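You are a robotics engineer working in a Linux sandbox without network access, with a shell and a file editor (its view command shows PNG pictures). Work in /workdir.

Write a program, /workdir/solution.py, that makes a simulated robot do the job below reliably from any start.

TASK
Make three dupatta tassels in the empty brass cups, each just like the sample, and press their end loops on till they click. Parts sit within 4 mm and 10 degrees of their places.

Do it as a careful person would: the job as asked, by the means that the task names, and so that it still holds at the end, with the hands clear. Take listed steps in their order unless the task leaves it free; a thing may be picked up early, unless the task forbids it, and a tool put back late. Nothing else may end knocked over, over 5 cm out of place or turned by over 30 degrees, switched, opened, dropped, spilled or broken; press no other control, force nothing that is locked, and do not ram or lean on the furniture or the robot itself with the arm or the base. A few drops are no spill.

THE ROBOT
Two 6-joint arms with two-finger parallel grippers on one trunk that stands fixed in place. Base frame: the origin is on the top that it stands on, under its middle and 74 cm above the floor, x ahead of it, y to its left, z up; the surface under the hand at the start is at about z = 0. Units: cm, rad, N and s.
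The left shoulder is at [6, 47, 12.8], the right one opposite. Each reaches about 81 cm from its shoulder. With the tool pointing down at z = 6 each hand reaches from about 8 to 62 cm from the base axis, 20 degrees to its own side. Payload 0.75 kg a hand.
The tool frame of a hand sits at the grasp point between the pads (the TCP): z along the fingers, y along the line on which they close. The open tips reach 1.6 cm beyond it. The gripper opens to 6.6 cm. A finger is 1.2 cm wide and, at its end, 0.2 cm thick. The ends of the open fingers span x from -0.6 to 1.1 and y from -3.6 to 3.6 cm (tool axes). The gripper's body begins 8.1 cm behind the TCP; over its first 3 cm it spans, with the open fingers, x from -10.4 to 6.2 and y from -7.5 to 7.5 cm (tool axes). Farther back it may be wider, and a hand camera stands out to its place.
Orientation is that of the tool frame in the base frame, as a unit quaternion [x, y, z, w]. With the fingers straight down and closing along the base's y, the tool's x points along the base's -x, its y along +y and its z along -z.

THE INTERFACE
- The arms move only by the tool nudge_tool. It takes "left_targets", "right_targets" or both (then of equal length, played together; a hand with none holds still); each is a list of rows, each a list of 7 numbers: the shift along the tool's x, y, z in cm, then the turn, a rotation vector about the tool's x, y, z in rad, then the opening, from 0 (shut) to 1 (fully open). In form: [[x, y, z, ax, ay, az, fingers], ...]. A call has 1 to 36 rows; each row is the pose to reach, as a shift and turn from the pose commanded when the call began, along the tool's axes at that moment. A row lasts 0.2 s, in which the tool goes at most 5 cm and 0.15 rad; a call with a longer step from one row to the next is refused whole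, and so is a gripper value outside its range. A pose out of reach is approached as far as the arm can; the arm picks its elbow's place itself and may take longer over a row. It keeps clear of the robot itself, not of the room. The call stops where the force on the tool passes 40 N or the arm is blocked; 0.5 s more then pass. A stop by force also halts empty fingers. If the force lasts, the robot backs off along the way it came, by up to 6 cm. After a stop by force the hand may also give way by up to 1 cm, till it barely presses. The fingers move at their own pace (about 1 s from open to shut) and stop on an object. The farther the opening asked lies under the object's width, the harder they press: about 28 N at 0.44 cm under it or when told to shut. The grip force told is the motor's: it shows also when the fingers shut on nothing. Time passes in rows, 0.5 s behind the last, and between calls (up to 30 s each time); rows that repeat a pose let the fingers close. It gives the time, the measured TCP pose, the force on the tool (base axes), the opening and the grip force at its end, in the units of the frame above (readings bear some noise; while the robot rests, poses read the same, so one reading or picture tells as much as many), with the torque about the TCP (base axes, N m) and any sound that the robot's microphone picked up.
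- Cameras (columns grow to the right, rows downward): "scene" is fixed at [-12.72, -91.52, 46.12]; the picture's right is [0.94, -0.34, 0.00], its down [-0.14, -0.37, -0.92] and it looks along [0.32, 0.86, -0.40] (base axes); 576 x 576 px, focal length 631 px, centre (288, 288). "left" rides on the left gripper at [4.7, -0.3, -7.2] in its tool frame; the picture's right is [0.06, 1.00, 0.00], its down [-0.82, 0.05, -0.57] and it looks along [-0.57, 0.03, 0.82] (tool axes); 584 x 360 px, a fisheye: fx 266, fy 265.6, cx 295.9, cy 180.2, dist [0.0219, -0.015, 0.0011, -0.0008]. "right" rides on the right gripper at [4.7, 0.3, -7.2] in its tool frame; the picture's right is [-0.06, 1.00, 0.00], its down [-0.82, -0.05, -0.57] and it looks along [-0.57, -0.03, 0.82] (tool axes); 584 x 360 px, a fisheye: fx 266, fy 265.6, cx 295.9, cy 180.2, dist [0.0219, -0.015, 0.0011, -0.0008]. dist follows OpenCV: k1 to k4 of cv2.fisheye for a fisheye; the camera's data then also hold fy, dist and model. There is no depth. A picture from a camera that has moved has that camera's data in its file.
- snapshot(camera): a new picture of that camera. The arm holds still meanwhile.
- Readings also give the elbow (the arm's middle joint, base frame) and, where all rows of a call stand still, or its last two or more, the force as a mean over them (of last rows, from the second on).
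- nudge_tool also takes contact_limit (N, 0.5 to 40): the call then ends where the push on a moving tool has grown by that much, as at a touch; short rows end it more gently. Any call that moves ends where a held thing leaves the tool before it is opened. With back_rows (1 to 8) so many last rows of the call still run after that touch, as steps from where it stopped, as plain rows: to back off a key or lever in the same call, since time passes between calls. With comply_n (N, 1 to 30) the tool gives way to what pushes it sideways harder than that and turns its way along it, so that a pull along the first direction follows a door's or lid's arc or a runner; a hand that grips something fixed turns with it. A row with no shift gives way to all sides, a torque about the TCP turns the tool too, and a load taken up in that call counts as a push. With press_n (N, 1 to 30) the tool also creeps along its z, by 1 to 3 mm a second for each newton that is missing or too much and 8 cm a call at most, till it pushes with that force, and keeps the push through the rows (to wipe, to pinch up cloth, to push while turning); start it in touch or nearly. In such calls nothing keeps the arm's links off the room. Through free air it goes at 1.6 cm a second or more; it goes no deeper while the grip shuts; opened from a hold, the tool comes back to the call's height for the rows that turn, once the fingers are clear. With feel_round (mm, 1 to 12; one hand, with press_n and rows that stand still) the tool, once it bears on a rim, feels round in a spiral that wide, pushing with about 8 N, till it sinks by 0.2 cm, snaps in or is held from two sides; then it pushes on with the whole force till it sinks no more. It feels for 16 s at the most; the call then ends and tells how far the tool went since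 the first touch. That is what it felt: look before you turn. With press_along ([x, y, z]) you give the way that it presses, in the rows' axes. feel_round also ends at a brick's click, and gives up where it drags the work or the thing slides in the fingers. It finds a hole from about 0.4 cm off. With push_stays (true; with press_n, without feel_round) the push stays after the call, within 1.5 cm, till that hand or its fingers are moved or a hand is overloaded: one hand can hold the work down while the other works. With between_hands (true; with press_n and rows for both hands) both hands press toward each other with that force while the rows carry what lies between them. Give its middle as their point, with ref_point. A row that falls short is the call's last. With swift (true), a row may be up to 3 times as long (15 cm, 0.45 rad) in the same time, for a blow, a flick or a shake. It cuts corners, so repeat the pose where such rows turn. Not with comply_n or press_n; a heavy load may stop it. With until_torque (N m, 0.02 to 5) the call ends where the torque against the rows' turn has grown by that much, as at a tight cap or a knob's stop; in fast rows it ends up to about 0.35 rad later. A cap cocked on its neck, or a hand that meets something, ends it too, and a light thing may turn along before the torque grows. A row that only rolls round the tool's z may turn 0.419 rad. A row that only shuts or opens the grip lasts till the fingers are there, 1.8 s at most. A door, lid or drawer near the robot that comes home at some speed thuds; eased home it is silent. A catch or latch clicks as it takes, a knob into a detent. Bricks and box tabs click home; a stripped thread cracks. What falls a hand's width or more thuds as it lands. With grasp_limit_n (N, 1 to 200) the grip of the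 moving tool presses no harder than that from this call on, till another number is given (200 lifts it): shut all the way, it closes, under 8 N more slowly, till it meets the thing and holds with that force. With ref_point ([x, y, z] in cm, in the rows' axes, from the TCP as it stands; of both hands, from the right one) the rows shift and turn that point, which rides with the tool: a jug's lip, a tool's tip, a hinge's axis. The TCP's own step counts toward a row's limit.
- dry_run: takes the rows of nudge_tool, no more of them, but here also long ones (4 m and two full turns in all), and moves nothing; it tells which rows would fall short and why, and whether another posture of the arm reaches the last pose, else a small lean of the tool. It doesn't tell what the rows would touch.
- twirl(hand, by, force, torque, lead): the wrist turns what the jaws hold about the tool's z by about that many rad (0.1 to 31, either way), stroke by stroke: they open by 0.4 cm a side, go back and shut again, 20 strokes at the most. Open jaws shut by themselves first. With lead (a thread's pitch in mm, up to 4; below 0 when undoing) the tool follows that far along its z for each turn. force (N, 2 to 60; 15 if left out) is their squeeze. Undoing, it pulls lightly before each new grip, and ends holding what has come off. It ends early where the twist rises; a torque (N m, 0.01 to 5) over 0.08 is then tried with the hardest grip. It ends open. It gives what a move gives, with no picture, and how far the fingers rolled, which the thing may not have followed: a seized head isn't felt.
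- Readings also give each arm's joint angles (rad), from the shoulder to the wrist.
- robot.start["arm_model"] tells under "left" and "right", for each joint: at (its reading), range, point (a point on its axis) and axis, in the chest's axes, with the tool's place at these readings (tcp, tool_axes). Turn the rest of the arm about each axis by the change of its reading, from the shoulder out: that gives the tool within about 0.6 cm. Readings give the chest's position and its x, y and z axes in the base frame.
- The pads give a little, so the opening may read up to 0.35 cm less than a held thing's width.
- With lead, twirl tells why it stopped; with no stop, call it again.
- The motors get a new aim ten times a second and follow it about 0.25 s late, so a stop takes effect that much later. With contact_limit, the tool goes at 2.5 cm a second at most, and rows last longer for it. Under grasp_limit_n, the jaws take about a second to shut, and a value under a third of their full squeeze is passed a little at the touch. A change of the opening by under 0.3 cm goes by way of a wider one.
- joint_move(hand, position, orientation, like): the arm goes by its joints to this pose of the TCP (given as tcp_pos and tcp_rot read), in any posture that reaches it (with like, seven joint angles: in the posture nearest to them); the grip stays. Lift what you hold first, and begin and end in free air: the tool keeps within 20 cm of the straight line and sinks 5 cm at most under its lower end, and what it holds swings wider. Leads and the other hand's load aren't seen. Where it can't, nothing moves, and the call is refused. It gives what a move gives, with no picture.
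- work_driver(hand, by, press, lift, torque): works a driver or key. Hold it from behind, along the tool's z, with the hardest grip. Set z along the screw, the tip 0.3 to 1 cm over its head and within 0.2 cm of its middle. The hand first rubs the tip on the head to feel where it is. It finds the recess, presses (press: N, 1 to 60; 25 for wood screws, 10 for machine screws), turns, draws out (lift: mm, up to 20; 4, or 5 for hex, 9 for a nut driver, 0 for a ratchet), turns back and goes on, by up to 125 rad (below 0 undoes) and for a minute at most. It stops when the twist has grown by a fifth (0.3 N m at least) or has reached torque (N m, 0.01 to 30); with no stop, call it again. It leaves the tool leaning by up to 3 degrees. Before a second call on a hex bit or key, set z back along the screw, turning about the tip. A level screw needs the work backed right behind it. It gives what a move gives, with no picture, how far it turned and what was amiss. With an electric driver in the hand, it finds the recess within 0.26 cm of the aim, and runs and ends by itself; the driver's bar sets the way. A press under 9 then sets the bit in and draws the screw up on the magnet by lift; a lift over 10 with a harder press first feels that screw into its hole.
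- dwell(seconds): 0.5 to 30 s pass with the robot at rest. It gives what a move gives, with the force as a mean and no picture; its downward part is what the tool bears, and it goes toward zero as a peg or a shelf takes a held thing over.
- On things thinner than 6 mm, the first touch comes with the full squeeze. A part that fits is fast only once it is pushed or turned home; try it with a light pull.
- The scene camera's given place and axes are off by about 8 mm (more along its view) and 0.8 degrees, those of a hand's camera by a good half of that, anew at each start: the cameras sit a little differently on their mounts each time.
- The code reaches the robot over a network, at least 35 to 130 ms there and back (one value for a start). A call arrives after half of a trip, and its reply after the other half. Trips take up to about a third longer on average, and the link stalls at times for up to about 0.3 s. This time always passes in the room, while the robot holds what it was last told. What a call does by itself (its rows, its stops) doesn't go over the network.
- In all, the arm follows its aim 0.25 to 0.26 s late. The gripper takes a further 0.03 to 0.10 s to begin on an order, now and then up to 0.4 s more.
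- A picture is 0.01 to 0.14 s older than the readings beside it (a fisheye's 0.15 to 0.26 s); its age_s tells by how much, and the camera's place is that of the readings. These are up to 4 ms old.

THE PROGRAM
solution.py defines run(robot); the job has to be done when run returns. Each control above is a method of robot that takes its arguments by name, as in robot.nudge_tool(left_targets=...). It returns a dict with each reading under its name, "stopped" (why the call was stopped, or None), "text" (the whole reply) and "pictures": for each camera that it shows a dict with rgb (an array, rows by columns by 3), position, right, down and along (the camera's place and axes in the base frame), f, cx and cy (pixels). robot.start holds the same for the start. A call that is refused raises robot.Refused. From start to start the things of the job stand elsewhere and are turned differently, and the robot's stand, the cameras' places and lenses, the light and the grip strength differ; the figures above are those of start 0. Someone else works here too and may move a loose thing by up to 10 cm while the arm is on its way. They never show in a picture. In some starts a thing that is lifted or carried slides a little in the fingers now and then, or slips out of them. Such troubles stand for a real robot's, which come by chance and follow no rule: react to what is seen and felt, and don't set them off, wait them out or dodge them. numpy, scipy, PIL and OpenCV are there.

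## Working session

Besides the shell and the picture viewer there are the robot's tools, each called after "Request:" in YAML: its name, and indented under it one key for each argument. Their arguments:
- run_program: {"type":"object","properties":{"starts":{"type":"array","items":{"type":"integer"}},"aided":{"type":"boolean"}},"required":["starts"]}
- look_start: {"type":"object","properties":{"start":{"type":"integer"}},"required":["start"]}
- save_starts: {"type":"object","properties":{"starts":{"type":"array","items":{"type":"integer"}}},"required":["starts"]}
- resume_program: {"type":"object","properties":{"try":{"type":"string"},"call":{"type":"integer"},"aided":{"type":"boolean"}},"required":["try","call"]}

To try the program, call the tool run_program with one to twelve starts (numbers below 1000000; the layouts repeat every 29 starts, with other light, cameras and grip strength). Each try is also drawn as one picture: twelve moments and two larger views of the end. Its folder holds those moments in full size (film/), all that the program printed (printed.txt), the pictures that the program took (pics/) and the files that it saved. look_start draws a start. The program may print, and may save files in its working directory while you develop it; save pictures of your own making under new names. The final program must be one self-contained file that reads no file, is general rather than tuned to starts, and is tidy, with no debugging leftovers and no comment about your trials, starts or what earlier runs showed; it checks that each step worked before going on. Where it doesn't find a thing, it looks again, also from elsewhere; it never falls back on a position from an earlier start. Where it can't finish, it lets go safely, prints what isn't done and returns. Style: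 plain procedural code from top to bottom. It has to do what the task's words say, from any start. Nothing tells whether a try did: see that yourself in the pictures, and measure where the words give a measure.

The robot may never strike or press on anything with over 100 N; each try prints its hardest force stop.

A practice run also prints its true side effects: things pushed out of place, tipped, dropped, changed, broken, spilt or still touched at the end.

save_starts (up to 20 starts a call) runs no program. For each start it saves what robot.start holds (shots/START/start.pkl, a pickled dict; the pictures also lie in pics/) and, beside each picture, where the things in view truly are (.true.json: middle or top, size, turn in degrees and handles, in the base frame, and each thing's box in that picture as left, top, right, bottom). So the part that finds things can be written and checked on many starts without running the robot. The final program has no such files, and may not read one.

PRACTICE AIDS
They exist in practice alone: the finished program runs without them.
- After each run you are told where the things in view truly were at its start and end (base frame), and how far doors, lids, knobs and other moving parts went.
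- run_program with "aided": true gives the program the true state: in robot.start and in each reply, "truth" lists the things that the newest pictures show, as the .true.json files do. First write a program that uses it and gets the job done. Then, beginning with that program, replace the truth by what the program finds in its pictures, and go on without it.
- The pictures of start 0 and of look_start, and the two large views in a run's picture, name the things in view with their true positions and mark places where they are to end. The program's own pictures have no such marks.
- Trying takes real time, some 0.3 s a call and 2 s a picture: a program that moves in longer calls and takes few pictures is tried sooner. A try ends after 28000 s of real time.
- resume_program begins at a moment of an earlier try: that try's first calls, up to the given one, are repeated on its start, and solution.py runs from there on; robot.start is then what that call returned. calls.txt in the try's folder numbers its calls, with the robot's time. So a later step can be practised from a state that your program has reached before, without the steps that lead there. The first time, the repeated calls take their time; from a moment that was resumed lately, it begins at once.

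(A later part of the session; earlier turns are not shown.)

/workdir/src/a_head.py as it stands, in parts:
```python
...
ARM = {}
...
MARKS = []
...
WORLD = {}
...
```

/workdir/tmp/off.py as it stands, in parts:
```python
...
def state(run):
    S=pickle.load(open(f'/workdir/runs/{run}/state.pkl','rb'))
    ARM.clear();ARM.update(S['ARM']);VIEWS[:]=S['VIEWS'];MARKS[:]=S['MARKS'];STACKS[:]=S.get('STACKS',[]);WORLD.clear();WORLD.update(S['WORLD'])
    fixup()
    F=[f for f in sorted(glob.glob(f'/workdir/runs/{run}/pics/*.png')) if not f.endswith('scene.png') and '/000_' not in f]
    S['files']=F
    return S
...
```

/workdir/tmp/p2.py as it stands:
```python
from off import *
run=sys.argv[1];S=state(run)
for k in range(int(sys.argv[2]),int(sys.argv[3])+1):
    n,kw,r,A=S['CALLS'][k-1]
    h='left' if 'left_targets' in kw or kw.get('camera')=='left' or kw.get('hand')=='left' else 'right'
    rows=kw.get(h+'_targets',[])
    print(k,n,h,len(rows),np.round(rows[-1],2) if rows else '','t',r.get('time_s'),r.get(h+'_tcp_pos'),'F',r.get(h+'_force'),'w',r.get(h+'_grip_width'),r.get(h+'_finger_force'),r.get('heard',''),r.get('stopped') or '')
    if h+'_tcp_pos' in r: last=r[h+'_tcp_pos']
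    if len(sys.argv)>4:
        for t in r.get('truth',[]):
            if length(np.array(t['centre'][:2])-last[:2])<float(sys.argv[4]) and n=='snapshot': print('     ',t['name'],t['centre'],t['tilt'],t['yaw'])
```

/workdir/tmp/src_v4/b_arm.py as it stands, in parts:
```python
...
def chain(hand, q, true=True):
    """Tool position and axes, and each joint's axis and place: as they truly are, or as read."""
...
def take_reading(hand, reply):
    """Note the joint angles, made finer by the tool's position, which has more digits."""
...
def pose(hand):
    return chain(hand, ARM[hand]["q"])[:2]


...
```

Request:
run_program:
  starts: [1,3,8,9,12,13]
  aided: true

```text
start 1: the program ran to its end; ended at 470 s after 242 calls; force stops 0; side effects: none; picture: runs/017_start1/film.png
truly, at the start (base frame, cm): silk tassel middle [30.8, 31.4, 7.2], turned -122.0 degrees; bell cap middle [33.5, -13.7, 0.8], turned 58.0 degrees; large bead middle [7.0, -18.9, 1.2], turned 115.0 degrees; pearl bead middle [19.3, -11.5, 0.8], turned 5.0 degrees; silk tassel middle [27.8, 26.4, 7.2], turned -122.0 degrees; bell cap middle [9.2, -28.9, 0.8], turned 133.0 degrees; large bead middle [21.7, -47.8, 1.2], turned 80.0 degrees; pearl bead middle [35.0, 10.2, 0.8], turned 106.0 degrees; silk tassel middle [24.7, 21.5, 7.2], turned -122.0 degrees; bell cap middle [45.4, -1.5, 0.8], turned -109.0 degrees; large bead middle [39.2, -1.6, 1.2], turned 157.0 degrees; pearl bead middle [23.9, -37.5, 1.2], turned -34.0 degrees; end loop middle [37.6, -25.4, 1.3], turned 153.0 degrees; end loop middle [30.4, -48.7, 1.3], turned -173.0 degrees; end loop middle [16.0, -7.5, 1.3], turned -80.0 degrees; spare bead middle [27.9, -21.6, 1.2], turned -90.0 degrees
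truly, at the end (base frame, cm): silk tassel middle [17.7, 8.9, 6.4], turned -87.0 degrees; bell cap middle [33.5, -13.7, 0.8], turned 58.0 degrees; large bead middle [7.0, -18.9, 1.2], turned 115.0 degrees; pearl bead middle [17.2, -9.1, 0.8], turned 42.0 degrees; silk tassel middle [27.7, 26.4, 7.2], turned -121.0 degrees; bell cap middle [9.2, -28.9, 0.8], turned 133.0 degrees; pearl bead middle [35.0, 10.2, 0.8], turned 106.0 degrees; silk tassel middle [24.7, 21.5, 7.2], turned -121.0 degrees; large bead middle [42.8, -4.2, 1.2], turned 113.0 degrees; end loop middle [37.6, -25.4, 1.3], turned 153.0 degrees; end loop middle [14.5, 17.9, 1.3], turned -88.0 degrees; spare bead middle [23.1, -21.6, 1.6], turned -90.0 degrees; spare bead middle [27.9, -21.6, 1.2], turned -90.0 degrees; bead tray middle [25.5, -30.0, 0.6], turned -90.0 degrees; tassel stand middle [27.7, 26.4, 1.2], turned -121.0 degrees; magnifying glass middle [56.5, 48.0, 0.9], turned -65.0 degrees

start 3: the program ran to its end; ended at 557 s after 283 calls; force stops 0; side effects: none; picture: runs/017_start3/film.png
truly, at the start (base frame, cm): silk tassel middle [19.4, 34.6, 7.2], turned -121.0 degrees; bell cap middle [41.7, 4.4, 0.8], turned 57.0 degrees; large bead middle [26.5, -4.6, 1.2], turned 175.0 degrees; pearl bead middle [7.6, -25.2, 0.8], turned -146.0 degrees; silk tassel middle [16.5, 29.6, 7.2], turned -121.0 degrees; bell cap middle [3.5, -12.5, 0.8], turned 122.0 degrees; large bead middle [36.1, -3.1, 1.2], turned -87.0 degrees; pearl bead middle [45.4, -7.8, 0.8], turned 58.0 degrees; silk tassel middle [13.5, 24.6, 7.2], turned -121.0 degrees; bell cap middle [37.4, -35.2, 0.8], turned -133.0 degrees; large bead middle [50.3, 7.2, 1.2], turned -29.0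 degrees; pearl bead middle [20.8, 9.0, 0.8], turned -162.0 degrees; end loop middle [35.4, -28.0, 1.7], turned -169.0 degrees; end loop middle [25.6, -37.5, 1.3], turned -148.0 degrees; end loop middle [18.3, -19.6, 1.7], turned -99.0 degrees; spare bead middle [27.9, -11.6, 1.2], turned -90.0 degrees
truly, at the end (base frame, cm):

start 8: the program ran to its end; ended at 687 s after 374 calls; force stops 0; side effects: none; picture: runs/017_start8/film.png
truly, at the start (base frame, cm): silk tassel middle [23.8, 40.0, 7.2], turned -104.0 degrees; bell cap middle [20.5, -2.3, 0.8], turned 21.0 degrees; large bead middle [7.3, -25.6, 1.2], turned 105.0 degrees; pearl bead middle [10.6, -1.5, 0.8], turned 127.0 degrees; silk tassel middle [22.4, 34.4, 7.2], turned -104.0 degrees; bell cap middle [21.3, -28.0, 1.2], turned 46.0 degrees; large bead middle [19.3, -44.3, 1.2], turned -115.0 degrees; pearl bead middle [27.5, -31.9, 1.2], turned 36.0 degrees; silk tassel middle [21.0, 28.8, 7.2], turned -104.0 degrees; bell cap middle [43.1, -0.8, 0.8], turned 54.0 degrees; large bead middle [39.9, 7.8, 1.2], turned -178.0 degrees; pearl bead middle [8.4, -6.3, 0.8], turned -70.0 degrees; end loop middle [33.5, -26.2, 1.7], turned -151.0 degrees; end loop middle [30.7, -36.1, 1.7], turned -38.0 degrees; end loop middle [19.8, -23.7, 1.7], turned -112.0 degrees; spare bead middle [27.9, -16.6, 1.2], turned -90.0 degrees
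truly, at the end (base frame, cm): silk tassel middle [17.0, 9.9, 6.4], turned -123.0 degrees; bell cap middle [20.5, -2.3, 0.8], turned 21.0 degrees; large bead middle [15.6, 2.8, 1.2], turned -4.0 degrees; pearl bead middle [10.6, -1.5, 0.8], turned 127.0 degrees; silk tassel middle [22.4, 34.4, 7.2], turned -104.0 degrees; bell cap middle [21.3, -28.0, 1.2], turned 46.0 degrees; silk tassel middle [21.0, 28.8, 7.2], turned -104.0 degrees; bell cap middle [12.0, 21.1, 0.8], turned -47.0 degrees; large bead middle [39.9, 7.8, 1.2], turned -178.0 degrees; pearl bead middle [36.0, -5.9, 0.8], turned 146.0 degrees; end loop middle [15.1, -6.2, 1.3], turned 153.0 degrees; end loop middle [30.7, -36.1, 1.7], turned -38.0 degrees; end loop middle [19.8, -23.7, 1.7], turned -112.0 degrees; spare bead middle [27.9, -16.6, 1.2], turned -90.0 degrees; spare bead middle [23.1, -16.6, 1.6], turned -90.0 degrees; bead tray middle [25.5, -25.0, 0.6], turned -90.0 degrees

start 9: the program ran to its end; ended at 614 s after 323 calls; force stops 0; side effects: none; picture: runs/017_start9/film.png
truly, at the start (base frame, cm): silk tassel middle [38.3, 41.3, 7.2], turned -70.0 degrees; bell cap middle [8.5, -33.4, 0.8], turned -173.0 degrees; large bead middle [28.9, -42.9, 1.2], turned 64.0 degrees; pearl bead middle [57.4, -3.2, 0.8], turned 93.0 degrees; silk tassel middle [40.3, 35.9, 7.2], turned -70.0 degrees; bell cap middle [24.2, 0.1, 0.8], turned -138.0 degrees; large bead middle [41.8, 3.9, 1.2], turned 14.0 degrees; pearl bead middle [23.3, -29.1, 1.2], turned 162.0 degrees; silk tassel middle [42.3, 30.4, 7.2], turned -70.0 degrees; bell cap middle [22.8, 8.4, 0.8], turned 131.0 degrees; large bead middle [16.4, -4.0, 1.2], turned 171.0 degrees; pearl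 bead middle [42.5, -0.7, 0.8], turned 157.0 degrees; end loop middle [39.9, -27.3, 1.7], turned -105.0 degrees; end loop middle [40.1, -41.3, 1.3], turned 121.0 degrees; end loop middle [23.5, -6.8, 1.3], turned 66.0 degrees; spare bead middle [32.9, -16.6, 1.2], turned -90.0 degrees
truly, at the end (base frame, cm): silk tassel middle [12.3, 9.3, 6.4], turned 12.0 degrees; bell cap middle [8.5, -33.4, 0.8], turned -173.0 degrees; large bead middle [28.9, -42.9, 1.2], turned 64.0 degrees; pearl bead middle [57.4, -3.2, 0.8], turned 93.0 degrees; silk tassel middle [40.3, 35.9, 7.2], turned -70.0 degrees; bell cap middle [24.3, 0.3, 0.8], turned -137.0 degrees; large bead middle [41.8, 3.9, 1.2], turned 14.0 degrees; pearl bead middle [23.3, -29.1, 1.2], turned 162.0 degrees; silk tassel middle [42.3, 30.4, 7.2], turned -70.0 degrees; bell cap middle [19.3, 8.9, 0.8], turned -99.0 degrees; large bead middle [18.0, 2.9, 1.2], turned -171.0 degrees; pearl bead middle [15.4, -8.6, 0.8], turned -25.0 degrees; end loop middle [39.9, -27.3, 1.7], turned -105.0 degrees; end loop middle [40.1, -41.3, 1.3], turned 121.0 degrees; end loop middle [20.9, 12.7, 0.5], turned -5.0 degrees; spare bead middle [28.1, -16.6, 1.6], turned -90.0 degrees

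start 12: the program ran to its end; ended at 640 s after 338 calls; force stops 0; side effects: none; picture: runs/017_start12/film.png
truly, at the start (base frame, cm): silk tassel middle [26.4, 34.0, 7.2], turned -86.0 degrees; bell cap middle [42.4, -38.0, 0.8], turned -24.0 degrees; large bead middle [52.8, -7.1, 1.2], turned -68.0 degrees; pearl bead middle [19.8, -36.0, 0.8], turned -9.0 degrees; silk tassel middle [26.8, 28.2, 7.2], turned -86.0 degrees; bell cap middle [58.0, -4.2, 0.8], turned 147.0 degrees; large bead middle [8.6, -9.9, 1.2], turned 135.0 degrees; pearl bead middle [24.6, 7.4, 0.8], turned 52.0 degrees; silk tassel middle [27.2, 22.4, 7.2], turned -86.0 degrees; bell cap middle [46.9, 7.8, 0.8], turned -9.0 degrees; large bead middle [27.1, -1.4, 1.2], turned 110.0 degrees; pearl bead middle [27.0, -12.4, 1.2], turned 108.0 degrees; end loop middle [43.8, 1.7, 1.3], turned 83.0 degrees; end loop middle [35.4, -28.9, 1.7], turned 81.0 degrees; end loop middle [29.7, 9.9, 1.3], turned -61.0 degrees; spare bead middle [33.1, -11.6, 1.6], turned -90.0 degrees
truly, at the end (base frame, cm): silk tassel middle [18.3, 9.3, 6.4], turned 104.0 degrees; bell cap middle [18.8, -14.8, 0.8], turned -139.0 degrees; large bead middle [52.8, -7.1, 1.2], turned -68.0 degrees; pearl bead middle [19.8, -36.0, 0.8], turned -9.0 degrees; silk tassel middle [26.8, 28.2, 7.2], turned -85.0 degrees; bell cap middle [58.0, -4.2, 0.8], turned 147.0 degrees; large bead middle [8.6, -9.9, 1.2], turned 135.0 degrees; pearl bead middle [19.1, 3.9, 0.8], turned -15.0 degrees; silk tassel middle [27.2, 22.4, 7.2], turned -85.0 degrees; bell cap middle [46.9, 7.8, 0.8], turned -9.0 degrees; large bead middle [27.6, 12.0, 1.2], turned -102.0 degrees; pearl bead middle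 [27.0, -12.4, 1.2], turned 108.0 degrees; end loop middle [43.8, 1.7, 1.3], turned 83.0 degrees; end loop middle [35.4, -28.9, 1.7], turned 81.0 degrees; end loop middle [16.1, -9.0, 1.3], turned 7.0 degrees; spare bead middle [33.1, -11.6, 1.6], turned -90.0 degrees

start 13: the program ran to its end; ended at 563 s after 291 calls; force stops 0; side effects: none; picture: runs/017_start13/film.png
truly, at the start (base frame, cm): silk tassel middle [17.1, 31.5, 7.2], turned -95.0 degrees; bell cap middle [49.5, -11.6, 0.8], turned -57.0 degrees; large bead middle [27.3, -34.9, 1.6], turned 146.0 degrees; pearl bead middle [12.9, -15.7, 0.8], turned -127.0 degrees; silk tassel middle [16.6, 25.7, 7.2], turned -95.0 degrees; bell cap middle [38.2, -16.0, 0.8], turned -79.0 degrees; large bead middle [13.7, 8.4, 1.2], turned -125.0 degrees; pearl bead middle [50.8, -16.7, 0.8], turned 61.0 degrees; silk tassel middle [16.1, 19.9, 7.2], turned -95.0 degrees; bell cap middle [11.4, -4.4, 0.8], turned 138.0 degrees; large bead middle [16.5, -22.6, 1.6], turned 13.0 degrees; pearl bead middle [33.9, -7.1, 0.8], turned -126.0 degrees; end loop middle [33.4, -30.9, 1.7], turned -84.0 degrees; end loop middle [31.9, -45.4, 1.3], turned 132.0 degrees; end loop middle [17.8, -8.6, 1.3], turned -52.0 degrees; spare bead middle [27.9, -21.6, 1.2], turned -90.0 degrees
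truly, at the end (base frame, cm): silk tassel middle [34.4, 25.8, 6.4], turned -96.0 degrees; bell cap middle [49.5, -11.6, 0.8], turned -57.0 degrees; large bead middle [27.3, -34.9, 1.6], turned 146.0 degrees; pearl bead middle [12.9, -15.7, 0.8], turned -127.0 degrees; silk tassel middle [16.6, 25.8, 7.2], turned -95.0 degrees; bell cap middle [21.6, -2.7, 0.9], turned -125.0 degrees; large bead middle [16.6, -0.7, 1.2], turned -133.0 degrees; pearl bead middle [11.5, 6.2, 0.8], turned 16.0 degrees; silk tassel middle [16.1, 20.0, 7.2], turned -95.0 degrees; bell cap middle [11.4, -4.4, 0.8], turned 138.0 degrees; large bead middle [16.5, -22.6, 1.6], turned 13.0 degrees; pearl bead middle [42.5, -9.5, 0.8], turned -125.0 degrees; end loop middle [33.4, -30.9, 1.7], turned -84.0 degrees; end loop middle [31.9, -45.4, 1.3], turned 132.0 degrees; end loop middle [17.5, -8.6, 1.3], turned -61.0 degrees; tassel stand middle [16.6, 25.8, 1.2], turned -95.0 degrees
```

```bash
cd /workdir; cat > tmp/g.sh <<'E'
#!/bin/bash
# g.sh RUNPREFIX [pattern]
for d in /workdir/runs/$1*; do echo "== $(basename $d)"; grep -E "${2:-^[A-Z]|Error|  File}" $d/out.txt | grep -vE "${3:-^MOVE|^SOUND.*snap}" | sed -E "s/'name': '[a-z ]+', //; s/'size': \[[^]]*\], //; s/, 'foot_top_z.*\}/}/; s/array\(//g; s/  +/ /g; s/; the commanded pose is now the measured one//" | cut -c1-${W:-190}; done
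E
chmod +x tmp/g.sh; tmp/g.sh 017
```

```text
== 017_start1
DROP tassel [ 48. -15. 0.] 8.5 call 66 pic 27
EXAMINED tassel [ 47.87 -14.81 1.18] ([ 47.78, -14.85, 1.18]), [-0.38, 0.92, -0.07])) {'centre': [46.1, -11.8, 1.2], 'yaw': -157.0, 'tilt': 90} call 78 pic 31
STAND UP tassel [ 47.78 -14.85 -2.07] [-0.38 0.92 -0.07] left tilt 43 heading 292 lean 17 room 2.0 call 78 pic 31
ASIDE tassel [18. 9. 3.33] left lean 4 fingers [-0.69 0.18 -0.7 ] call 92 pic 35
EXAMINED tassel [18. 9. 3.25] ([18.46, 8.75, 3.25]), [0., 0., 1.])) {'centre': [17.7, 8.9, 6.4], 'yaw': -87.0, 'tilt': 0} call 105 pic 39
MENDED tassel 198.2 call 105 pic 39
SOUND 118 thud
DROP loop [ 48. -15. 0.] 10.7 call 119 pic 43
EXAMINED loop [37.62 -8.61 0.65] ([37.62, -8.61, 0.63]), [-0.13, 0.99, -0.03])) {'centre': [37.0, -7.7, 0.6], 'yaw': 1.0, 'tilt': 101} call 131 pic 47
STAND UP loop [37.62 -8.61 -0.02] [-0.13 0.99 -0.03] left tilt -28 heading 97 lean 7 room 2.0 call 131 pic 47
ASIDE loop [15. 18. 0.79] left lean 15 fingers [ 0.55 -0.51 -0.66] call 144 pic 51
TURNED loop 32 | T-e [-0.21 -0.55 0.05] tilt 13 call 147 pic 52
EXAMINED loop [15. 18. 0.65] ([15.23, 17.87, 0.65]), [0., 0., 1.])) {'centre': [14.5, 17.9, 1.3], 'yaw': -88.0, 'tilt': 0} call 160 pic 55
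MENDED loop 313.0 call 160 pic 55
TROUBLE a cap is not where it was call 165 pic 57
EXAMINED cap [49.14 5.12 0.8 ] ([49.21, 5.13, 0.8 ]), [0., 0., 1.])) {'centre': [48.5, 5.4, 0.8], 'yaw': -103.0, 'tilt': 0} call 172 pic 59
MENDED cap 340.7 call 172 pic 59
DROP bead [39. -9. 0.] 8.5 call 185 pic 63
EXAMINED bead [43.3 -4.53 1.15] ([43.33, -4.54, 1.15]), [0., 0., 1.])) {'centre': [42.8, -4.2, 1.2], 'yaw': 113.0, 'tilt': 180} call 192 pic 65
MENDED bead 376.2 call 192 pic 65
SOUND 205 thud
DROP pearl [ 21. -12. 0.] 9.6 call 206 pic 69
EXAMINED pearl [21.84 -4.24 0.8 ] ([21.76, -4.21, 0.96]), [-0.98, 0.03, 0.22])) {'centre': [21.2, -4.1, 0.9], 'yaw': 179.0, 'tilt': 101} call 221 pic 75
STAND UP pearl [21.76 -4.21 0.16] [-0.98 0.03 0.22] right tilt -15 heading 178 lean 5 room 2.3 call 221 pic 75
ASIDE pearl [18. -9. 0.9] right lean 14 fingers [ 0.55 0.51 -0.66] call 232 pic 79
EXAMINED pearl [18. -9. 0.8] ([17.81, -9.22, 0.8 ]), [0., 0., 1.])) {'centre': [17.2, -9.1, 0.8], 'yaw': 42.0, 'tilt': 180} call 242 pic 81
MENDED pearl 469.6 call 242 pic 81
END t 469.6 calls 242 pics 81 cpu 69
== 017_start12
DROP tassel [12. 18. 0.] 10.2 call 66 pic 27
EXAMINED tassel [12.25 18.44 1.18] ([12.07, 18.52, 1.18]), [-0.96, 0.26, -0.07])) {'centre': [9.6, 19.4, 1.0], 'yaw': -112.0, 'tilt': 94} call 77 pic 31
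STAND UP tassel [12.07 18.52 -2.07] [-0.96 0.26 -0.07] left tilt -28 heading 165 lean 9 room 4.6 call 77 pic 31
ASIDE tassel [18. 9. 3.37] left lean 7 fingers [ 0.64 -0.58 -0.5 ] call 89 pic 35
EXAMINED tassel [18. 9. 3.25] ([17.72, 8.94, 3.25]), [0., 0., 1.])) {'centre': [18.3, 9.3, 6.4], 'yaw': 104.0, 'tilt': 0} call 102 pic 39
MENDED tassel 188.5 call 102 pic 39
SOUND 116 thud
DROP loop [ 12. -21. 0.] 12.9 call 117 pic 43
EXAMINED loop [46.94 7.66 0.63] ([46.3 , 7.87, 0.63]), [ 0. , -1. , -0.03])) {'centre': [43.8, 1.7, 1.3], 'yaw': 83.0, 'tilt': 0} call 129 pic 47
STAND UP loop [46.3 7.87 -0.02] [ 0. -1. -0.03] left tilt 0 heading -90 lean 35 room 1.0 call 129 pic 47
TROUBLE a loop is not where it was call 131 pic 48
EXAMINED loop [17.92 -2.95 0.63] ([17.63, -2.93, 0.63]), [-0.38, -0.92, -0.03])) {'centre': [18.3, -3.1, 0.5], 'yaw': 162.0, 'tilt': 108} call 143 pic 52
STAND UP loop [17.63 -2.93 -0.02] [-0.38 -0.92 -0.03] left tilt -15 heading -112 lean 20 room 4.4 call 143 pic 52
TURNED loop 13 | T-e [0.82 0.19 0.36] tilt 106 call 155 pic 56
ASIDE loop [15. 0. 0.9] left lean 41 fingers [-0.74 -0.14 -0.66] call 155 pic 56
EXAMINED loop [15. 0. 0.65] ([13.2 , 0.63, 0.63]), [-0.87, -0.5 , -0.03])) {'centre': [13.4, 0.5, 0.6], 'yaw': 115.0, 'tilt': 91} call 168 pic 60
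STAND UP loop [13.2 0.63 -0.02] [-0.87 -0.5 -0.03] left tilt 15 heading -150 lean 50 room 1.4 call 168 pic 60
ASIDE loop [21. -3. 0.87] left lean 58 fingers [ 0.72 0.22 -0.66] call 179 pic 64
EXAMINED loop [21. -3. 0.65] ([21.91, -2.37, 0.63]), [ 0.99, 0.13, -0.03])) {'centre': [23.3, -1.8, 0.6], 'yaw': -72.0, 'tilt': 101} call 195 pic 68
STAND UP loop [21.91 -2.37 -0.02] [ 0.99 0.13 -0.03] right tilt -28 heading 7 lean 7 room 1.1 call 195 pic 68
ASIDE loop [15. -9. 0.79] right lean 16 fingers [-0.22 0.72 -0.66] call 209 pic 72
EXAMINED loop [15. -9. 0.65] ([15.24, -9.37, 0.65]), [0., 0., 1.])) {'centre': [16.1, -9.0, 1.3], 'yaw': 7.0, 'tilt': 0} call 223 pic 76
SOUND 235 thud
DROP cap [ 12. -18. 0.] 12.1 call 236 pic 80
EXAMINED cap [ 17.85 -23.43 0.92] ([ 17.84, -23.55, 0.92]), [-0.75, -0.31, -0.59])) {'centre': [18.9, -23.1, 0.9], 'yaw': -155.0, 'tilt': 126} call 247 pic 84
STAND UP cap [ 17.84 -23.55 0.12] [-0.75 -0.31 -0.59] right tilt -40 heading -157 lean 29 room 1.8 call 247 pic 84
ASIDE cap [ 18. -15. 1.44] right lean 38 fingers [ 0.58 0.48 -0.66] call 258 pic 88
EXAMINED cap [ 18. -15. 0.8] ([ 17.91, -15.17, 0.8 ]), [0., 0., 1.])) {'centre': [18.8, -14.8, 0.8], 'yaw': -139.0, 'tilt': 0} call 271 pic 92
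MENDED cap 529.1 call 271 pic 92
DROP bead [27. 12. 0.] 9.2 call 285 pic 96
EXAMINED bead [21.9 15.42 1.15] ([21.89, 15.51, 1.31]), [-0.26, 0.71, 0.66])) {'centre': [22.4, 15.7, 1.3], 'yaw': -70.0, 'tilt': 130} call 293 pic 98
STAND UP bead [21.89 15.51 0.16] [-0.26 0.71 0.66] left tilt 0 heading 290 lean 15 room 1.7 call 293 pic 98
TURNED bead 7 | T-e [0.74 0.13 0.28] tilt 130 call 304 pic 102
ASIDE bead [27. 12. 1.28] left lean 16 fingers [-0.04 0.55 -0.83] call 304 pic 102
EXAMINED bead [27. 12. 1.15] ([27.07, 11.66, 1.15]), [0., 0., 1.])) {'centre': [27.6, 12.0, 1.2], 'yaw': -102.0, 'tilt': 180} call 315 pic 104
MENDED bead 597.5 call 315 pic 104
SOUND 329 thud
DROP pearl [24. 6. 0.] 10.0 call 330 pic 108
EXAMINED pearl [18.33 3.68 0.8 ] ([18.43, 3.72, 0.8 ]), [0., 0., 1.])) {'centre': [19.1, 3.9, 0.8], 'yaw': -15.0, 'tilt': 0} call 338 pic 110
MENDED pearl 639.7 call 338 pic 110
END t 639.7 calls 338 pics 110 cpu 89
== 017_start13
DROP tassel [36. 24. 0.] 8.7 call 67 pic 27
EXAMINED tassel [36.28 24.21 1.18] ([36.34, 24.13, 1.18]), [-0.5 , 0.86, -0.07])) {'centre': [34.1, 27.0, 1.0], 'yaw': -157.0, 'tilt': 94} call 78 pic 31
STAND UP tassel [36.34 24.13 -2.07] [-0.5 0.86 -0.07] left tilt -28 heading 120 lean 9 room 4.6 call 78 pic 31
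ASIDE tassel [36. 24. 3.3] left lean 2 fingers [ 0.34 -0.79 -0.51] call 90 pic 35
STOPPED 91 stopped in row 1 (left hand): the held thing left the tool
TROUBLE the left hand was stopped: stopped in row 1 (left hand): the held thing left the tool call 91 pic 35
EXAMINED tassel [36.18 24.37 1.18] None {'centre': [34.4, 25.8, 6.4], 'yaw': -96.0, 'tilt': 0} call 100 pic 38
EXAMINED tassel [35.25 25.45 3.25] ([35.29, 25.61, 3.25]), [0., 0., 1.])) {'centre': [34.4, 25.8, 6.4], 'yaw': -96.0, 'tilt': 0} call 108 pic 42
MENDED tassel 203.0 call 108 pic 42
DROP loop [45. -6. 0.] 9.1 call 123 pic 46
EXAMINED loop [41.93 -7.34 0.65] ([41.79, -7.4 , 0.63]), [-0.87, -0.5 , -0.03])) {'centre': [40.7, -7.4, 0.6], 'yaw': -58.0, 'tilt': 91} call 134 pic 50
STAND UP loop [41.79 -7.4 -0.02] [-0.87 -0.5 -0.03] right tilt 43 heading 30 lean 15 room 2.2 call 134 pic 50
ASIDE loop [18. -9. 0.79] right lean 15 fingers [-0.17 -0.53 -0.83] call 145 pic 54
EXAMINED loop [18. -9. 0.65] ([18.09, -8.82, 0.65]), [0., 0., 1.])) {'centre': [17.5, -8.6, 1.3], 'yaw': -61.0, 'tilt': 0} call 159 pic 58
MENDED loop 296.6 call 159 pic 58
SOUND 171 thud
DROP cap [21. -3. 0.] 13.0 call 172 pic 62
EXAMINED cap [ 50.03 -11.89 0.8 ] ([ 50.05, -11.91, 0.8 ]), [0., 0., 1.])) {'centre': [49.5, -11.6, 0.8], 'yaw': -57.0, 'tilt': 0} call 183 pic 66
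MENDED cap 342.0 call 183 pic 66
DROP bead [21. 3. 0.] 10.4 call 197 pic 70
EXAMINED bead [17.11 -0.78 1.15] ([17.15, -0.82, 1.15]), [0., 0., 1.])) {'centre': [16.6, -0.7, 1.2], 'yaw': -133.0, 'tilt': 180} call 205 pic 72
MENDED bead 386.9 call 205 pic 72
DROP pearl [36. 0. 0.] 10.7 call 219 pic 76
EXAMINED pearl [33.31 -0.63 0.8 ] ([33.32, -0.66, 0.96]), [0.68, 0.71, 0.2 ])) {'centre': [32.8, -0.4, 0.9], 'yaw': -173.0, 'tilt': 79} call 242 pic 84
STAND UP pearl [33.32 -0.66 0.16] [0.68 0.71 0.2 ] left tilt -15 heading 46 lean 6 room 0.2 call 242 pic 84
ASIDE pearl [12. 6. 0.91] left lean 15 fingers [ 0.47 -0.59 -0.66] call 252 pic 88
EXAMINED pearl [12. 6. 0.8] ([12.46, 6.2 , 0.96]), [0.8 , 0.57, 0.21])) {'centre': [11.9, 6.2, 0.9], 'yaw': 121.0, 'tilt': 79} call 268 pic 92
STAND UP pearl [12.46 6.2 0.16] [0.8 0.57 0.21] left tilt -15 heading 35 lean 5 room 3.4 call 268 pic 92
ASIDE pearl [12. 6. 0.9] left lean 14 fingers [ 0.47 -0.59 -0.66] call 279 pic 96
EXAMINED pearl [12. 6. 0.8] ([12.12, 6.11, 0.8 ]), [0., 0., 1.])) {'centre': [11.5, 6.2, 0.8], 'yaw': 16.0, 'tilt': 0} call 291 pic 98
MENDED pearl 563.2 call 291 pic 98
END t 563.2 calls 291 pics 98 cpu 83
== 017_start3
DROP tassel [36. 6. 0.] 11.2 call 66 pic 27
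EXAMINED tassel [36.01 5.6 1.18] ([36.03, 5.64, 1.18]), [-0.99, 0.13, -0.07])) {'centre': [32.7, 6.7, 1.8], 'yaw': -98.0, 'tilt': 85} call 77 pic 31
STAND UP tassel [36.03 5.64 -2.07] [-0.99 0.13 -0.07] left tilt -15 heading 172 lean 22 room 0.8 call 77 pic 31
TURNED tassel 10 | T-e [ 0.1 0.4 -0.3] tilt 85 call 88 pic 35
ASIDE tassel [15. 9. 3.41] left lean 9 fingers [ 0.59 -0.63 -0.5 ] call 89 pic 35
EXAMINED tassel [15. 9. 3.25] ([14.38, 9.69, 3.25]), [0., 0., 1.])) {'centre': [14.2, 10.1, 6.4], 'yaw': 54.0, 'tilt': 0} call 104 pic 39
MENDED tassel 189.2 call 104 pic 39
SOUND 119 thud
DROP loop [42. -3. 0.] 11.1 call 120 pic 43
EXAMINED loop [ 38.9 -12.29 0.65] ([ 38.9 , -12.2 , 0.63]), [-0.38, 0.92, -0.03])) {'centre': [38.7, -11.1, 0.6], 'yaw': -159.0, 'tilt': 91} call 131 pic 47
STAND UP loop [ 38.9 -12.2 -0.02] [-0.38 0.92 -0.03] right tilt -28 heading 112 lean 7 room -0.0 call 131 pic 47
TURNED loop 14 | T-e [-0.02 0.63 -0.12] tilt 89 call 143 pic 51
ASIDE loop [15. -3. 0.65] right lean 0 fingers [-0.24 0.73 -0.64] call 143 pic 51
TURNED loop 28 | T-e [ 0.16 -0.01 -0.08] tilt 13 call 145 pic 52
EXAMINED loop [15. -3. 0.65] ([15.13, -2.98, 0.65]), [0., 0., 1.])) {'centre': [15.1, -2.7, 1.3], 'yaw': 153.0, 'tilt': 0} call 157 pic 55
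MENDED loop 291.7 call 157 pic 55
DROP cap [48. 0. 0.] 8.1 call 172 pic 59
EXAMINED cap [46.26 0.51 0.92] ([45.87, 0.36, 0.8 ]), [ 0., -0., -1.])) {'centre': [45.8, 0.9, 0.8], 'yaw': 92.0, 'tilt': 180} call 185 pic 63
STAND UP cap [45.87 0.36 0. ] [ 0. -0. -1.] left tilt -40 heading 60 lean 83 room 1.9 call 185 pic 63
STOPPED 188 stopped in row 4 (left hand): the arm was blocked
TROUBLE the left hand was stopped: stopped in row 4 (left hand): the arm was blocked call 188 pic 64
STAND UP cap [45.83 0.43 0. ] [ 0. -0. -1.] left tilt -40 heading 60 lean 83 room 1.9 call 191 pic 64
STOPPED 194 stopped in row 5 (left hand): the arm was blocked (forearm on something outside)
TROUBLE the left hand was stopped: stopped in row 5 (left hand): the arm was blocked (forearm on something outside) call 194 pic 65
STAND UP cap [45.82 0.4 0. ] [ 0. -0. -1.] left tilt -40 heading 60 lean 83 room 1.9 call 197 pic 65
STOPPED 200 stopped in row 4 (left hand): the arm was blocked (forearm on something outside)
TROUBLE the left hand was stopped: stopped in row 4 (left hand): the arm was blocked (forearm on something outside) call 200 pic 66
SOUND 215 thud
DROP bead [30. 30. 0.] 11.4 call 216 pic 70
EXAMINED bead [19.62 25.05 1.15] ([19.66, 25.03, 1.15]), [0., 0., 1.])) {'centre': [19.4, 25.3, 1.2], 'yaw': -90.0, 'tilt': 180} call 223 pic 72
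MENDED bead 431.5 call 223 pic 72
SOUND 237 thud
DROP pearl [42. 9. 0.] 12.6 call 238 pic 76
EXAMINED pearl [34.25 4.94 0.8 ] ([34.23, 5.06, 0.96]), [-0.28, -0.74, 0.61])) {'centre': [34.1, 5.5, 0.9], 'yaw': 170.0, 'tilt': 128} call 258 pic 83
STAND UP pearl [34.23 5.06 0.16] [-0.28 -0.74 0.61] right tilt 15 heading 69 lean 3 room 0.5 call 258 pic 83
ASIDE pearl [18. 0. 0.8] right lean 0 fingers [-0.59 0.15 -0.79] call 269 pic 87
TURNED pearl 9 | T-e [0.09 0.33 0.07] tilt 179 call 271 pic 88
EXAMINED pearl [18. 0. 0.8] ([18.06, 0.1 , 0.8 ]), [0., 0., 1.])) None call 283 pic 89
MENDED pearl 557.3 call 283 pic 89
END t 557.3 calls 283 pics 89 cpu 86
== 017_start8
SOUND 65 thud
DROP tassel [18. 9. 0.] 12.9 call 66 pic 27
EXAMINED tassel [18.23 9.25 1.18] ([18.45, 8.93, 1.18]), [ 0.71, -0.71, -0.07])) {'centre': [20.4, 7.3, 1.6], 'yaw': -130.0, 'tilt': 86} call 77 pic 31
STAND UP tassel [18.45 8.93 -2.07] [ 0.71 -0.71 -0.07] left tilt -15 heading -45 lean 22 room 1.1 call 77 pic 31
TURNED tassel 14 | T-e [-0.12 -0.07 -0.83] tilt 87 call 88 pic 35
ASIDE tassel [18. 9. 3.36] left lean 6 fingers [ 0.64 -0.58 -0.5 ] call 89 pic 35
EXAMINED tassel [18. 9. 3.25] ([17.1 , 9.76, 3.25]), [0., 0., 1.])) {'centre': [17.0, 9.9, 6.4], 'yaw': -123.0, 'tilt': 0} call 103 pic 39
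MENDED tassel 178.8 call 103 pic 39
DROP loop [21. -9. 0.] 9.3 call 118 pic 43
EXAMINED loop [13.48 -3.36 0.63] ([13.48, -3.42, 0.63]), [-0.92, 0.38, -0.03])) {'centre': [12.9, -3.0, 0.6], 'yaw': -122.0, 'tilt': 101} call 129 pic 47
STAND UP loop [13.48 -3.42 -0.02] [-0.92 0.38 -0.03] right tilt 15 heading 158 lean 50 room 1.3 call 129 pic 47
TURNED loop 14 | T-e [-0.24 0.13 0.3 ] tilt 104 call 140 pic 51
ASIDE loop [15. -6. 0.8] right lean 71 fingers [-0.22 0.72 -0.66] call 140 pic 51
EXAMINED loop [15. -6. 0.65] ([14.92, -5.69, 0.63]), [-0.38, 0.92, -0.03])) {'centre': [14.7, -5.0, 0.6], 'yaw': -160.0, 'tilt': 101} call 158 pic 55
STAND UP loop [14.92 -5.69 -0.02] [-0.38 0.92 -0.03] right tilt -15 heading 112 lean 20 room 2.1 call 158 pic 55
ASIDE loop [15. -6. 0.87] right lean 28 fingers [-0.23 0.72 -0.66] call 169 pic 59
TURNED loop 12 | T-e [ 0.02 -0.13 0.09] tilt 40 call 171 pic 60
EXAMINED loop [15. -6. 0.65] ([14.54, -5.07, 0.63]), [-0.5 , 0.87, -0.03])) {'centre': [14.2, -4.4, 0.6], 'yaw': -154.0, 'tilt': 90} call 182 pic 63
STAND UP loop [14.54 -5.07 -0.02] [-0.5 0.87 -0.03] right tilt -15 heading 120 lean 20 room 1.6 call 182 pic 63
ASIDE loop [15. -6. 0.87] right lean 28 fingers [-0.23 0.72 -0.66] call 193 pic 67
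EXAMINED loop [15. -6. 0.65] ([15.1 , -6.31, 0.65]), [0., 0., 1.])) {'centre': [15.1, -6.2, 1.3], 'yaw': 153.0, 'tilt': 0} call 206 pic 71
MENDED loop 371.8 call 206 pic 71
DROP cap [48. -3. 0.] 9.2 call 221 pic 75
EXAMINED cap [53.67 -4.43 0.92] ([53.68, -4.42, 0.92]), [ 0.57, -0.57, -0.59])) {'centre': [53.6, -4.3, 0.9], 'yaw': 131.0, 'tilt': 126} call 232 pic 79
STAND UP cap [53.68 -4.42 0.12] [ 0.57 -0.57 -0.59] left tilt 43 heading -45 lean 112 room 2.8 call 232 pic 79
ASIDE cap [12. 21. 0.96] left lean 120 fingers [ 0.51 -0.55 -0.66] call 244 pic 83
EXAMINED cap [12. 21. 0.8] ([11.88, 21.3 , 0.92]), [ 0.57, -0.57, -0.59])) {'centre': [11.9, 21.3, 0.9], 'yaw': 132.0, 'tilt': 126} call 257 pic 87
STAND UP cap [11.88 21.3 0.12] [ 0.57 -0.57 -0.59] left tilt -40 heading -45 lean 29 room 0.9 call 257 pic 87
ASIDE cap [12. 21. 1.43] left lean 38 fingers [ 0.51 -0.55 -0.66] call 268 pic 91
EXAMINED cap [12. 21. 0.8] ([12.03, 21.12, 0.8 ]), [0., 0., 1.])) {'centre': [12.0, 21.1, 0.8], 'yaw': -47.0, 'tilt': 0} call 281 pic 95
MENDED cap 521.7 call 281 pic 95
DROP bead [48. 3. 0.] 11.3 call 296 pic 99
EXAMINED bead [50.18 3.31 1.15] ([50.19, 3.37, 1.31]), [-0.58, 0.79, 0.21])) {'centre': [50.2, 3.3, 1.3], 'yaw': 31.0, 'tilt': 102} call 304 pic 101
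STAND UP bead [50.19 3.37 0.16] [-0.58 0.79 0.21] left tilt 15 heading 306 lean 29 room 2.8 call 304 pic 101
TURNED bead 9 | T-e [-0.1 0.4 0.29] tilt 101 call 316 pic 105
ASIDE bead [15. 3. 1.31] left lean 30 fingers [-0.38 0.4 -0.83] call 316 pic 105
TURNED bead 6 | T-e [0.05 0.03 0.91] tilt 144 call 318 pic 106
EXAMINED bead [15. 3. 1.15] ([15.6 , 2.73, 1.15]), [0., 0., 1.])) {'centre': [15.6, 2.8, 1.2], 'yaw': -4.0, 'tilt': 180} call 325 pic 107
MENDED bead 594.4 call 325 pic 107
SOUND 339 thud
DROP pearl [39. 0. 0.] 10.9 call 340 pic 111
EXAMINED pearl [38.77 1. 0.8 ] ([38.73, 1.04, 0.96]), [ 0.17, -0.8 , 0.57])) {'centre': [38.7, 1.0, 0.9], 'yaw': -79.0, 'tilt': 52} call 350 pic 114
STAND UP pearl [38.73 1.04 0.16] [ 0.17 -0.8 0.57] right tilt 15 heading 102 lean 6 room 4.2 call 350 pic 114
ASIDE pearl [36. -6. 0.8] right lean 0 fingers [-0.52 0.38 -0.76] call 361 pic 118
TURNED pearl 8 | T-e [ 0.01 -0.04 -0.08] tilt 5 call 363 pic 119
EXAMINED pearl [36. -6. 0.8] ([35.98, -6. , 0.8 ]), [0., 0., 1.])) {'centre': [36.0, -5.9, 0.8], 'yaw': 146.0, 'tilt': 0} call 374 pic 120
MENDED pearl 686.6 call 374 pic 120
END t 686.6 calls 374 pics 120 cpu 97
== 017_start9
DROP tassel [12. 21. 0.] 10.9 call 66 pic 27
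EXAMINED tassel [12.23 20.91 1.18] ([12.43, 21.06, 1.18]), [ 0.71, 0.71, -0.07])) {'centre': [14.4, 23.3, 1.0], 'yaw': 136.0, 'tilt': 94} call 77 pic 31
STAND UP tassel [12.43 21.06 -2.07] [ 0.71 0.71 -0.07] left tilt -28 heading 45 lean 9 room 4.6 call 77 pic 31
ASIDE tassel [12. 9. 3.34] left lean 5 fingers [-0.3 -0.81 -0.51] call 89 pic 35
EXAMINED tassel [12. 9. 3.25] ([12.31, 9.26, 3.25]), [0., 0., 1.])) {'centre': [12.3, 9.3, 6.4], 'yaw': 12.0, 'tilt': 0} call 106 pic 39
MENDED tassel 194.9 call 106 pic 39
SOUND 120 thud
DROP loop [24. -6. 0.] 12.7 call 121 pic 43
EXAMINED loop [20.46 -0.9 0.65] ([20.44, -0.96, 0.63]), [-0.5 , -0.87, -0.03])) {'centre': [20.1, -1.4, 0.5], 'yaw': -38.0, 'tilt': 108} call 132 pic 47
STAND UP loop [20.44 -0.96 -0.02] [-0.5 -0.87 -0.03] left tilt -15 heading -120 lean 20 room 1.2 call 132 pic 47
ASIDE loop [21. 15. 0.86] left lean 28 fingers [-0.06 -0.75 -0.66] call 144 pic 51
TURNED loop 14 | T-e [-0.12 0.02 0.15] tilt 41 call 146 pic 52
EXAMINED loop [21. 15. 0.65] ([21.02, 13.3 , 0.63]), [-0.26, -0.97, -0.03])) {'centre': [20.9, 12.7, 0.5], 'yaw': -5.0, 'tilt': 108} call 165 pic 55
STAND UP loop [21.02 13.3 -0.02] [-0.26 -0.97 -0.03] left tilt -15 heading -105 lean 20 room 1.2 call 165 pic 55
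TROUBLE a loop is not where it was call 172 pic 58
EXAMINED loop [20.99 13.31 0.65] ([21. , 13.37, 0.63]), [-0.26, -0.97, -0.03])) {'centre': [20.9, 12.7, 0.5], 'yaw': -5.0, 'tilt': 108} call 183 pic 62
STAND UP loop [21. 13.37 -0.02] [-0.26 -0.97 -0.03] left tilt -15 heading -105 lean 20 room 1.2 call 183 pic 62
TROUBLE a loop is not where it was call 191 pic 65
DROP cap [24. 6. 0.] 9.7 call 209 pic 69
EXAMINED cap [19.27 8.95 0.8 ] ([19.28, 8.97, 0.8 ]), [0., 0., 1.])) {'centre': [19.3, 8.9, 0.8], 'yaw': -99.0, 'tilt': 0} call 221 pic 73
MENDED cap 412.5 call 221 pic 73
SOUND 234 thud
DROP bead [24. 24. 0.] 10.6 call 235 pic 77
EXAMINED bead [23.99 27. 1.15] ([24.02, 27.03, 1.31]), [0.22, 0.73, 0.65])) {'centre': [24.0, 26.9, 1.3], 'yaw': -155.0, 'tilt': 50} call 243 pic 79
STAND UP bead [24.02 27.03 0.16] [0.22 0.73 0.65] left tilt 15 heading 254 lean 0 room 6.6 call 243 pic 79
TURNED bead 13 | T-e [ 0. -0.29 0.22] tilt 50 call 254 pic 83
ASIDE bead [18. 3. 1.27] left lean 14 fingers [ 0.38 0.4 -0.83] call 254 pic 83
EXAMINED bead [18. 3. 1.15] ([17.97, 3.02, 1.15]), [0., 0., 1.])) {'centre': [18.0, 2.9, 1.2], 'yaw': -171.0, 'tilt': 0} call 264 pic 85
MENDED bead 486.6 call 264 pic 85
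DROP pearl [24. 6. 0.] 11.9 call 279 pic 89
EXAMINED pearl [27.23 14.06 0.8 ] ([27.25, 14.08, 0.96]), [ 0.89, 0.46, -0.02])) {'centre': [27.3, 14.0, 0.9], 'yaw': -65.0, 'tilt': 101} call 301 pic 97
STAND UP pearl [27.25 14.08 0.16] [ 0.89 0.46 -0.02] right tilt 43 heading 27 lean 12 room 0.6 call 301 pic 97
ASIDE pearl [15. -9. 0.9] right lean 12 fingers [-0.38 -0.4 -0.83] call 313 pic 101
EXAMINED pearl [15. -9. 0.8] ([15.36, -8.58, 0.8 ]), [0., 0., 1.])) {'centre': [15.4, -8.6, 0.8], 'yaw': -25.0, 'tilt': 0} call 323 pic 103
MENDED pearl 613.4 call 323 pic 103
END t 613.4 calls 323 pics 103 cpu 82
```

```bash
cd /workdir/tmp; python3 p2.py 017_start3 186 200 | cut -c1-200; python3 p2.py 017_start13 88 93 9| cut -c1-200; python3 - <<'E'
from off import *
for r in('017_start12','017_start13','017_start1','017_start3','017_start8','017_start9'):
    S=state(r);print(r,[(m['kind'],m['count']) for m in MARKS if 'count' in m])
S=state('017_start3');print(np.round(WORLD['fixtures'][-5:],1))
for k in(188,194):
    take_reading('left',S['CALLS'][k-1][2]);print(chain('left',ARM['left']['q'])[3][[2,4]],pose('left')[0])
E
```

```text
186 nudge_tool left 34 [ 2.84 -0.1   3.68  0.42  0.29 -2.91  0.58] t 365.1 [47.11, 4.01, 7.55] F [-1.0, 0.3, 2.0] w 3.8 0.0  
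187 snapshot left 0  t None None F None w None None  
188 nudge_tool left 6 [-0.59 -0.12  6.87  0.    0.    0.03  0.58] t 366.3 [46.97, 3.34, 6.28] F [-6.8, 5.3, -1.2] w 3.8 0.0  stopped in row 4 (left hand): the arm was blocked; the commanded pose is no
189 nudge_tool left 1 [0.   0.   0.   0.   0.   0.   0.58] t 367.1 [46.97, 3.36, 6.27] F [-5.7, 3.5, -1.4] w 3.8 0.0  
190 nudge_tool left 7 [ 3.71  3.   -7.    0.04  0.01  0.03  0.58] t 369.1 [44.96, 5.42, 12.94] F [16.7, -11.8, 0.4] w 3.8 0.1  
191 joint_move left 0  t 369.9 [44.86, 5.54, 12.72] F [7.7, -6.3, 3.0] w 3.8 0.1  
192 nudge_tool left 5 [-3.44 -2.72  4.97 -0.04 -0.01 -0.04  0.58] t 373.6 [47.13, 4.2, 7.25] F [-20.1, 14.1, -2.2] w 3.8 0.0  
193 snapshot left 0  t None None F None w None None  
194 nudge_tool left 6 [-0.37  0.09  7.   -0.    0.01  0.02  0.58] t 375.2 [48.05, 2.41, 6.62] F [-14.8, 10.3, 0.4] w 3.8 0.0  stopped in row 5 (left hand): the arm was blocked (forearm on something ou
195 nudge_tool left 1 [0.   0.   0.   0.   0.   0.   0.58] t 375.9 [48.29, 2.68, 6.74] F [-17.9, 12.4, -2.5] w 3.8 0.2  
196 nudge_tool left 7 [ 3.82  2.32 -7.35  0.04 -0.01  0.02  0.58] t 377.9 [46.44, 4.76, 13.09] F [19.8, -12.9, 0.7] w 3.8 0.0  
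197 joint_move left 0  t 378.7 [46.13, 4.85, 12.71] F [-5.7, 2.3, -3.0] w 3.8 0.2  
198 nudge_tool left 5 [-3.72 -0.75  5.41 -0.12 -0.02 -0.05  0.58] t 382.6 [47.16, 4.13, 7.29] F [-20.6, 14.2, -1.8] w 3.8 0.0  
199 snapshot left 0  t None None F None w None None  
200 nudge_tool left 6 [-0.53  0.08  6.93 -0.    0.    0.02  0.58] t 384.2 [47.65, 3.28, 6.3] F [-14.4, 10.5, -1.3] w 3.8 0.0  stopped in row 4 (left hand): the arm was blocked (forearm on something ou
88 nudge_tool left 5 [ 2.45 -0.22 -4.03  0.02  0.02  0.01  0.  ] t 156.8 [33.72, 27.53, 4.92] F [-1.1, 0.4, -9.0] w 1.77 32.6  
89 snapshot left 0  t None None F None w None None  
      silk tassel [33.9, 27.0, 4.6] 91 -149.0
90 nudge_tool left 6 [ 1.75  0.06 -3.6   0.   -0.    0.    0.  ] t 158.6 [33.7, 27.55, 8.87] F [-0.4, -1.0, -9.0] w 0.01 25.8  
91 nudge_tool left 36 [2.85 1.09 1.49 0.74 0.29 2.91 0.  ] t 160.9 [33.75, 27.52, 8.97] F [3.5, -1.8, 2.0] w 0.01 26.1  stopped in row 1 (left hand): the held thing left the tool; the commanded pose i
92 nudge_tool left 1 [0.   0.   0.   0.   0.   0.   0.48] t 162.5 [33.73, 27.5, 8.96] F [3.6, -1.7, 1.7] w 3.2 0.0  
93 nudge_tool left 7 [ 3.11 -0.1  -5.53  0.02  0.03  0.01  0.48] t 164.4 [33.91, 27.52, 14.42] F [-0.5, -1.3, -8.2] w 3.2 0.1  
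017_start12 [('pearl', 14), ('bead', 12), ('cap', 11), ('spare', 10), ('loop', 10), ('bead', 10), ('loop', 10), ('cap', 9), ('loop', 9), ('cap', 9), ('pearl', 8), ('bead', 7), ('pearl', 4)]
017_start13 [('cap', 14), ('pearl', 14), ('cap', 12), ('pearl', 11), ('loop', 10), ('cap', 10), ('loop', 10), ('pearl', 8), ('bead', 8), ('spare', 7), ('bead', 7), ('bead', 7), ('loop', 7), ('pearl', 3)]
017_start1 [('cap', 16), ('loop', 13), ('bead', 12), ('pearl', 11), ('cap', 10), ('loop', 10), ('spare', 9), ('pearl', 9), ('pearl', 7), ('loop', 6), ('cap', 6), ('bead', 4), ('bead', 4), ('pearl', 3)]
017_start3 [('cap', 12), ('bead', 12), ('bead', 11), ('spare', 9), ('pearl', 9), ('loop', 9), ('cap', 9), ('cap', 8), ('loop', 7), ('pearl', 7), ('bead', 6), ('pearl', 6), ('loop', 4), ('pearl', 3), ('pearl', 2), ('pearl', 2)]
017_start8 [('cap', 12), ('cap', 11), ('loop', 11), ('bead', 10), ('pearl', 9), ('spare', 8), ('pearl', 8), ('pearl', 7), ('cap', 7), ('loop', 7), ('bead', 5), ('loop', 5), ('bead', 4), ('pearl', 2)]
017_start9 [('cap', 13), ('pearl', 12), ('bead', 12), ('cap', 11), ('loop', 11), ('loop', 11), ('bead', 10), ('pearl', 9), ('spare', 8), ('bead', 8), ('loop', 7), ('cap', 6), ('pearl', 6)]
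[[42.6 22.6  2.  17. ]
 [42.1 22.6  4.3  1.7]
 [45.9 19.8  1.8 23. ]
 [45.9 22.6  1.8 23. ]
 [45.9 25.4  1.8 23. ]]
[[29.37 31.49 25.17]
 [53.98 14.49 22.96]] [47.65  3.19  7.76]
[[29.29 31.65 25.51]
 [53.94 14.74 22.93]] [48.82  2.33  8.14]
```

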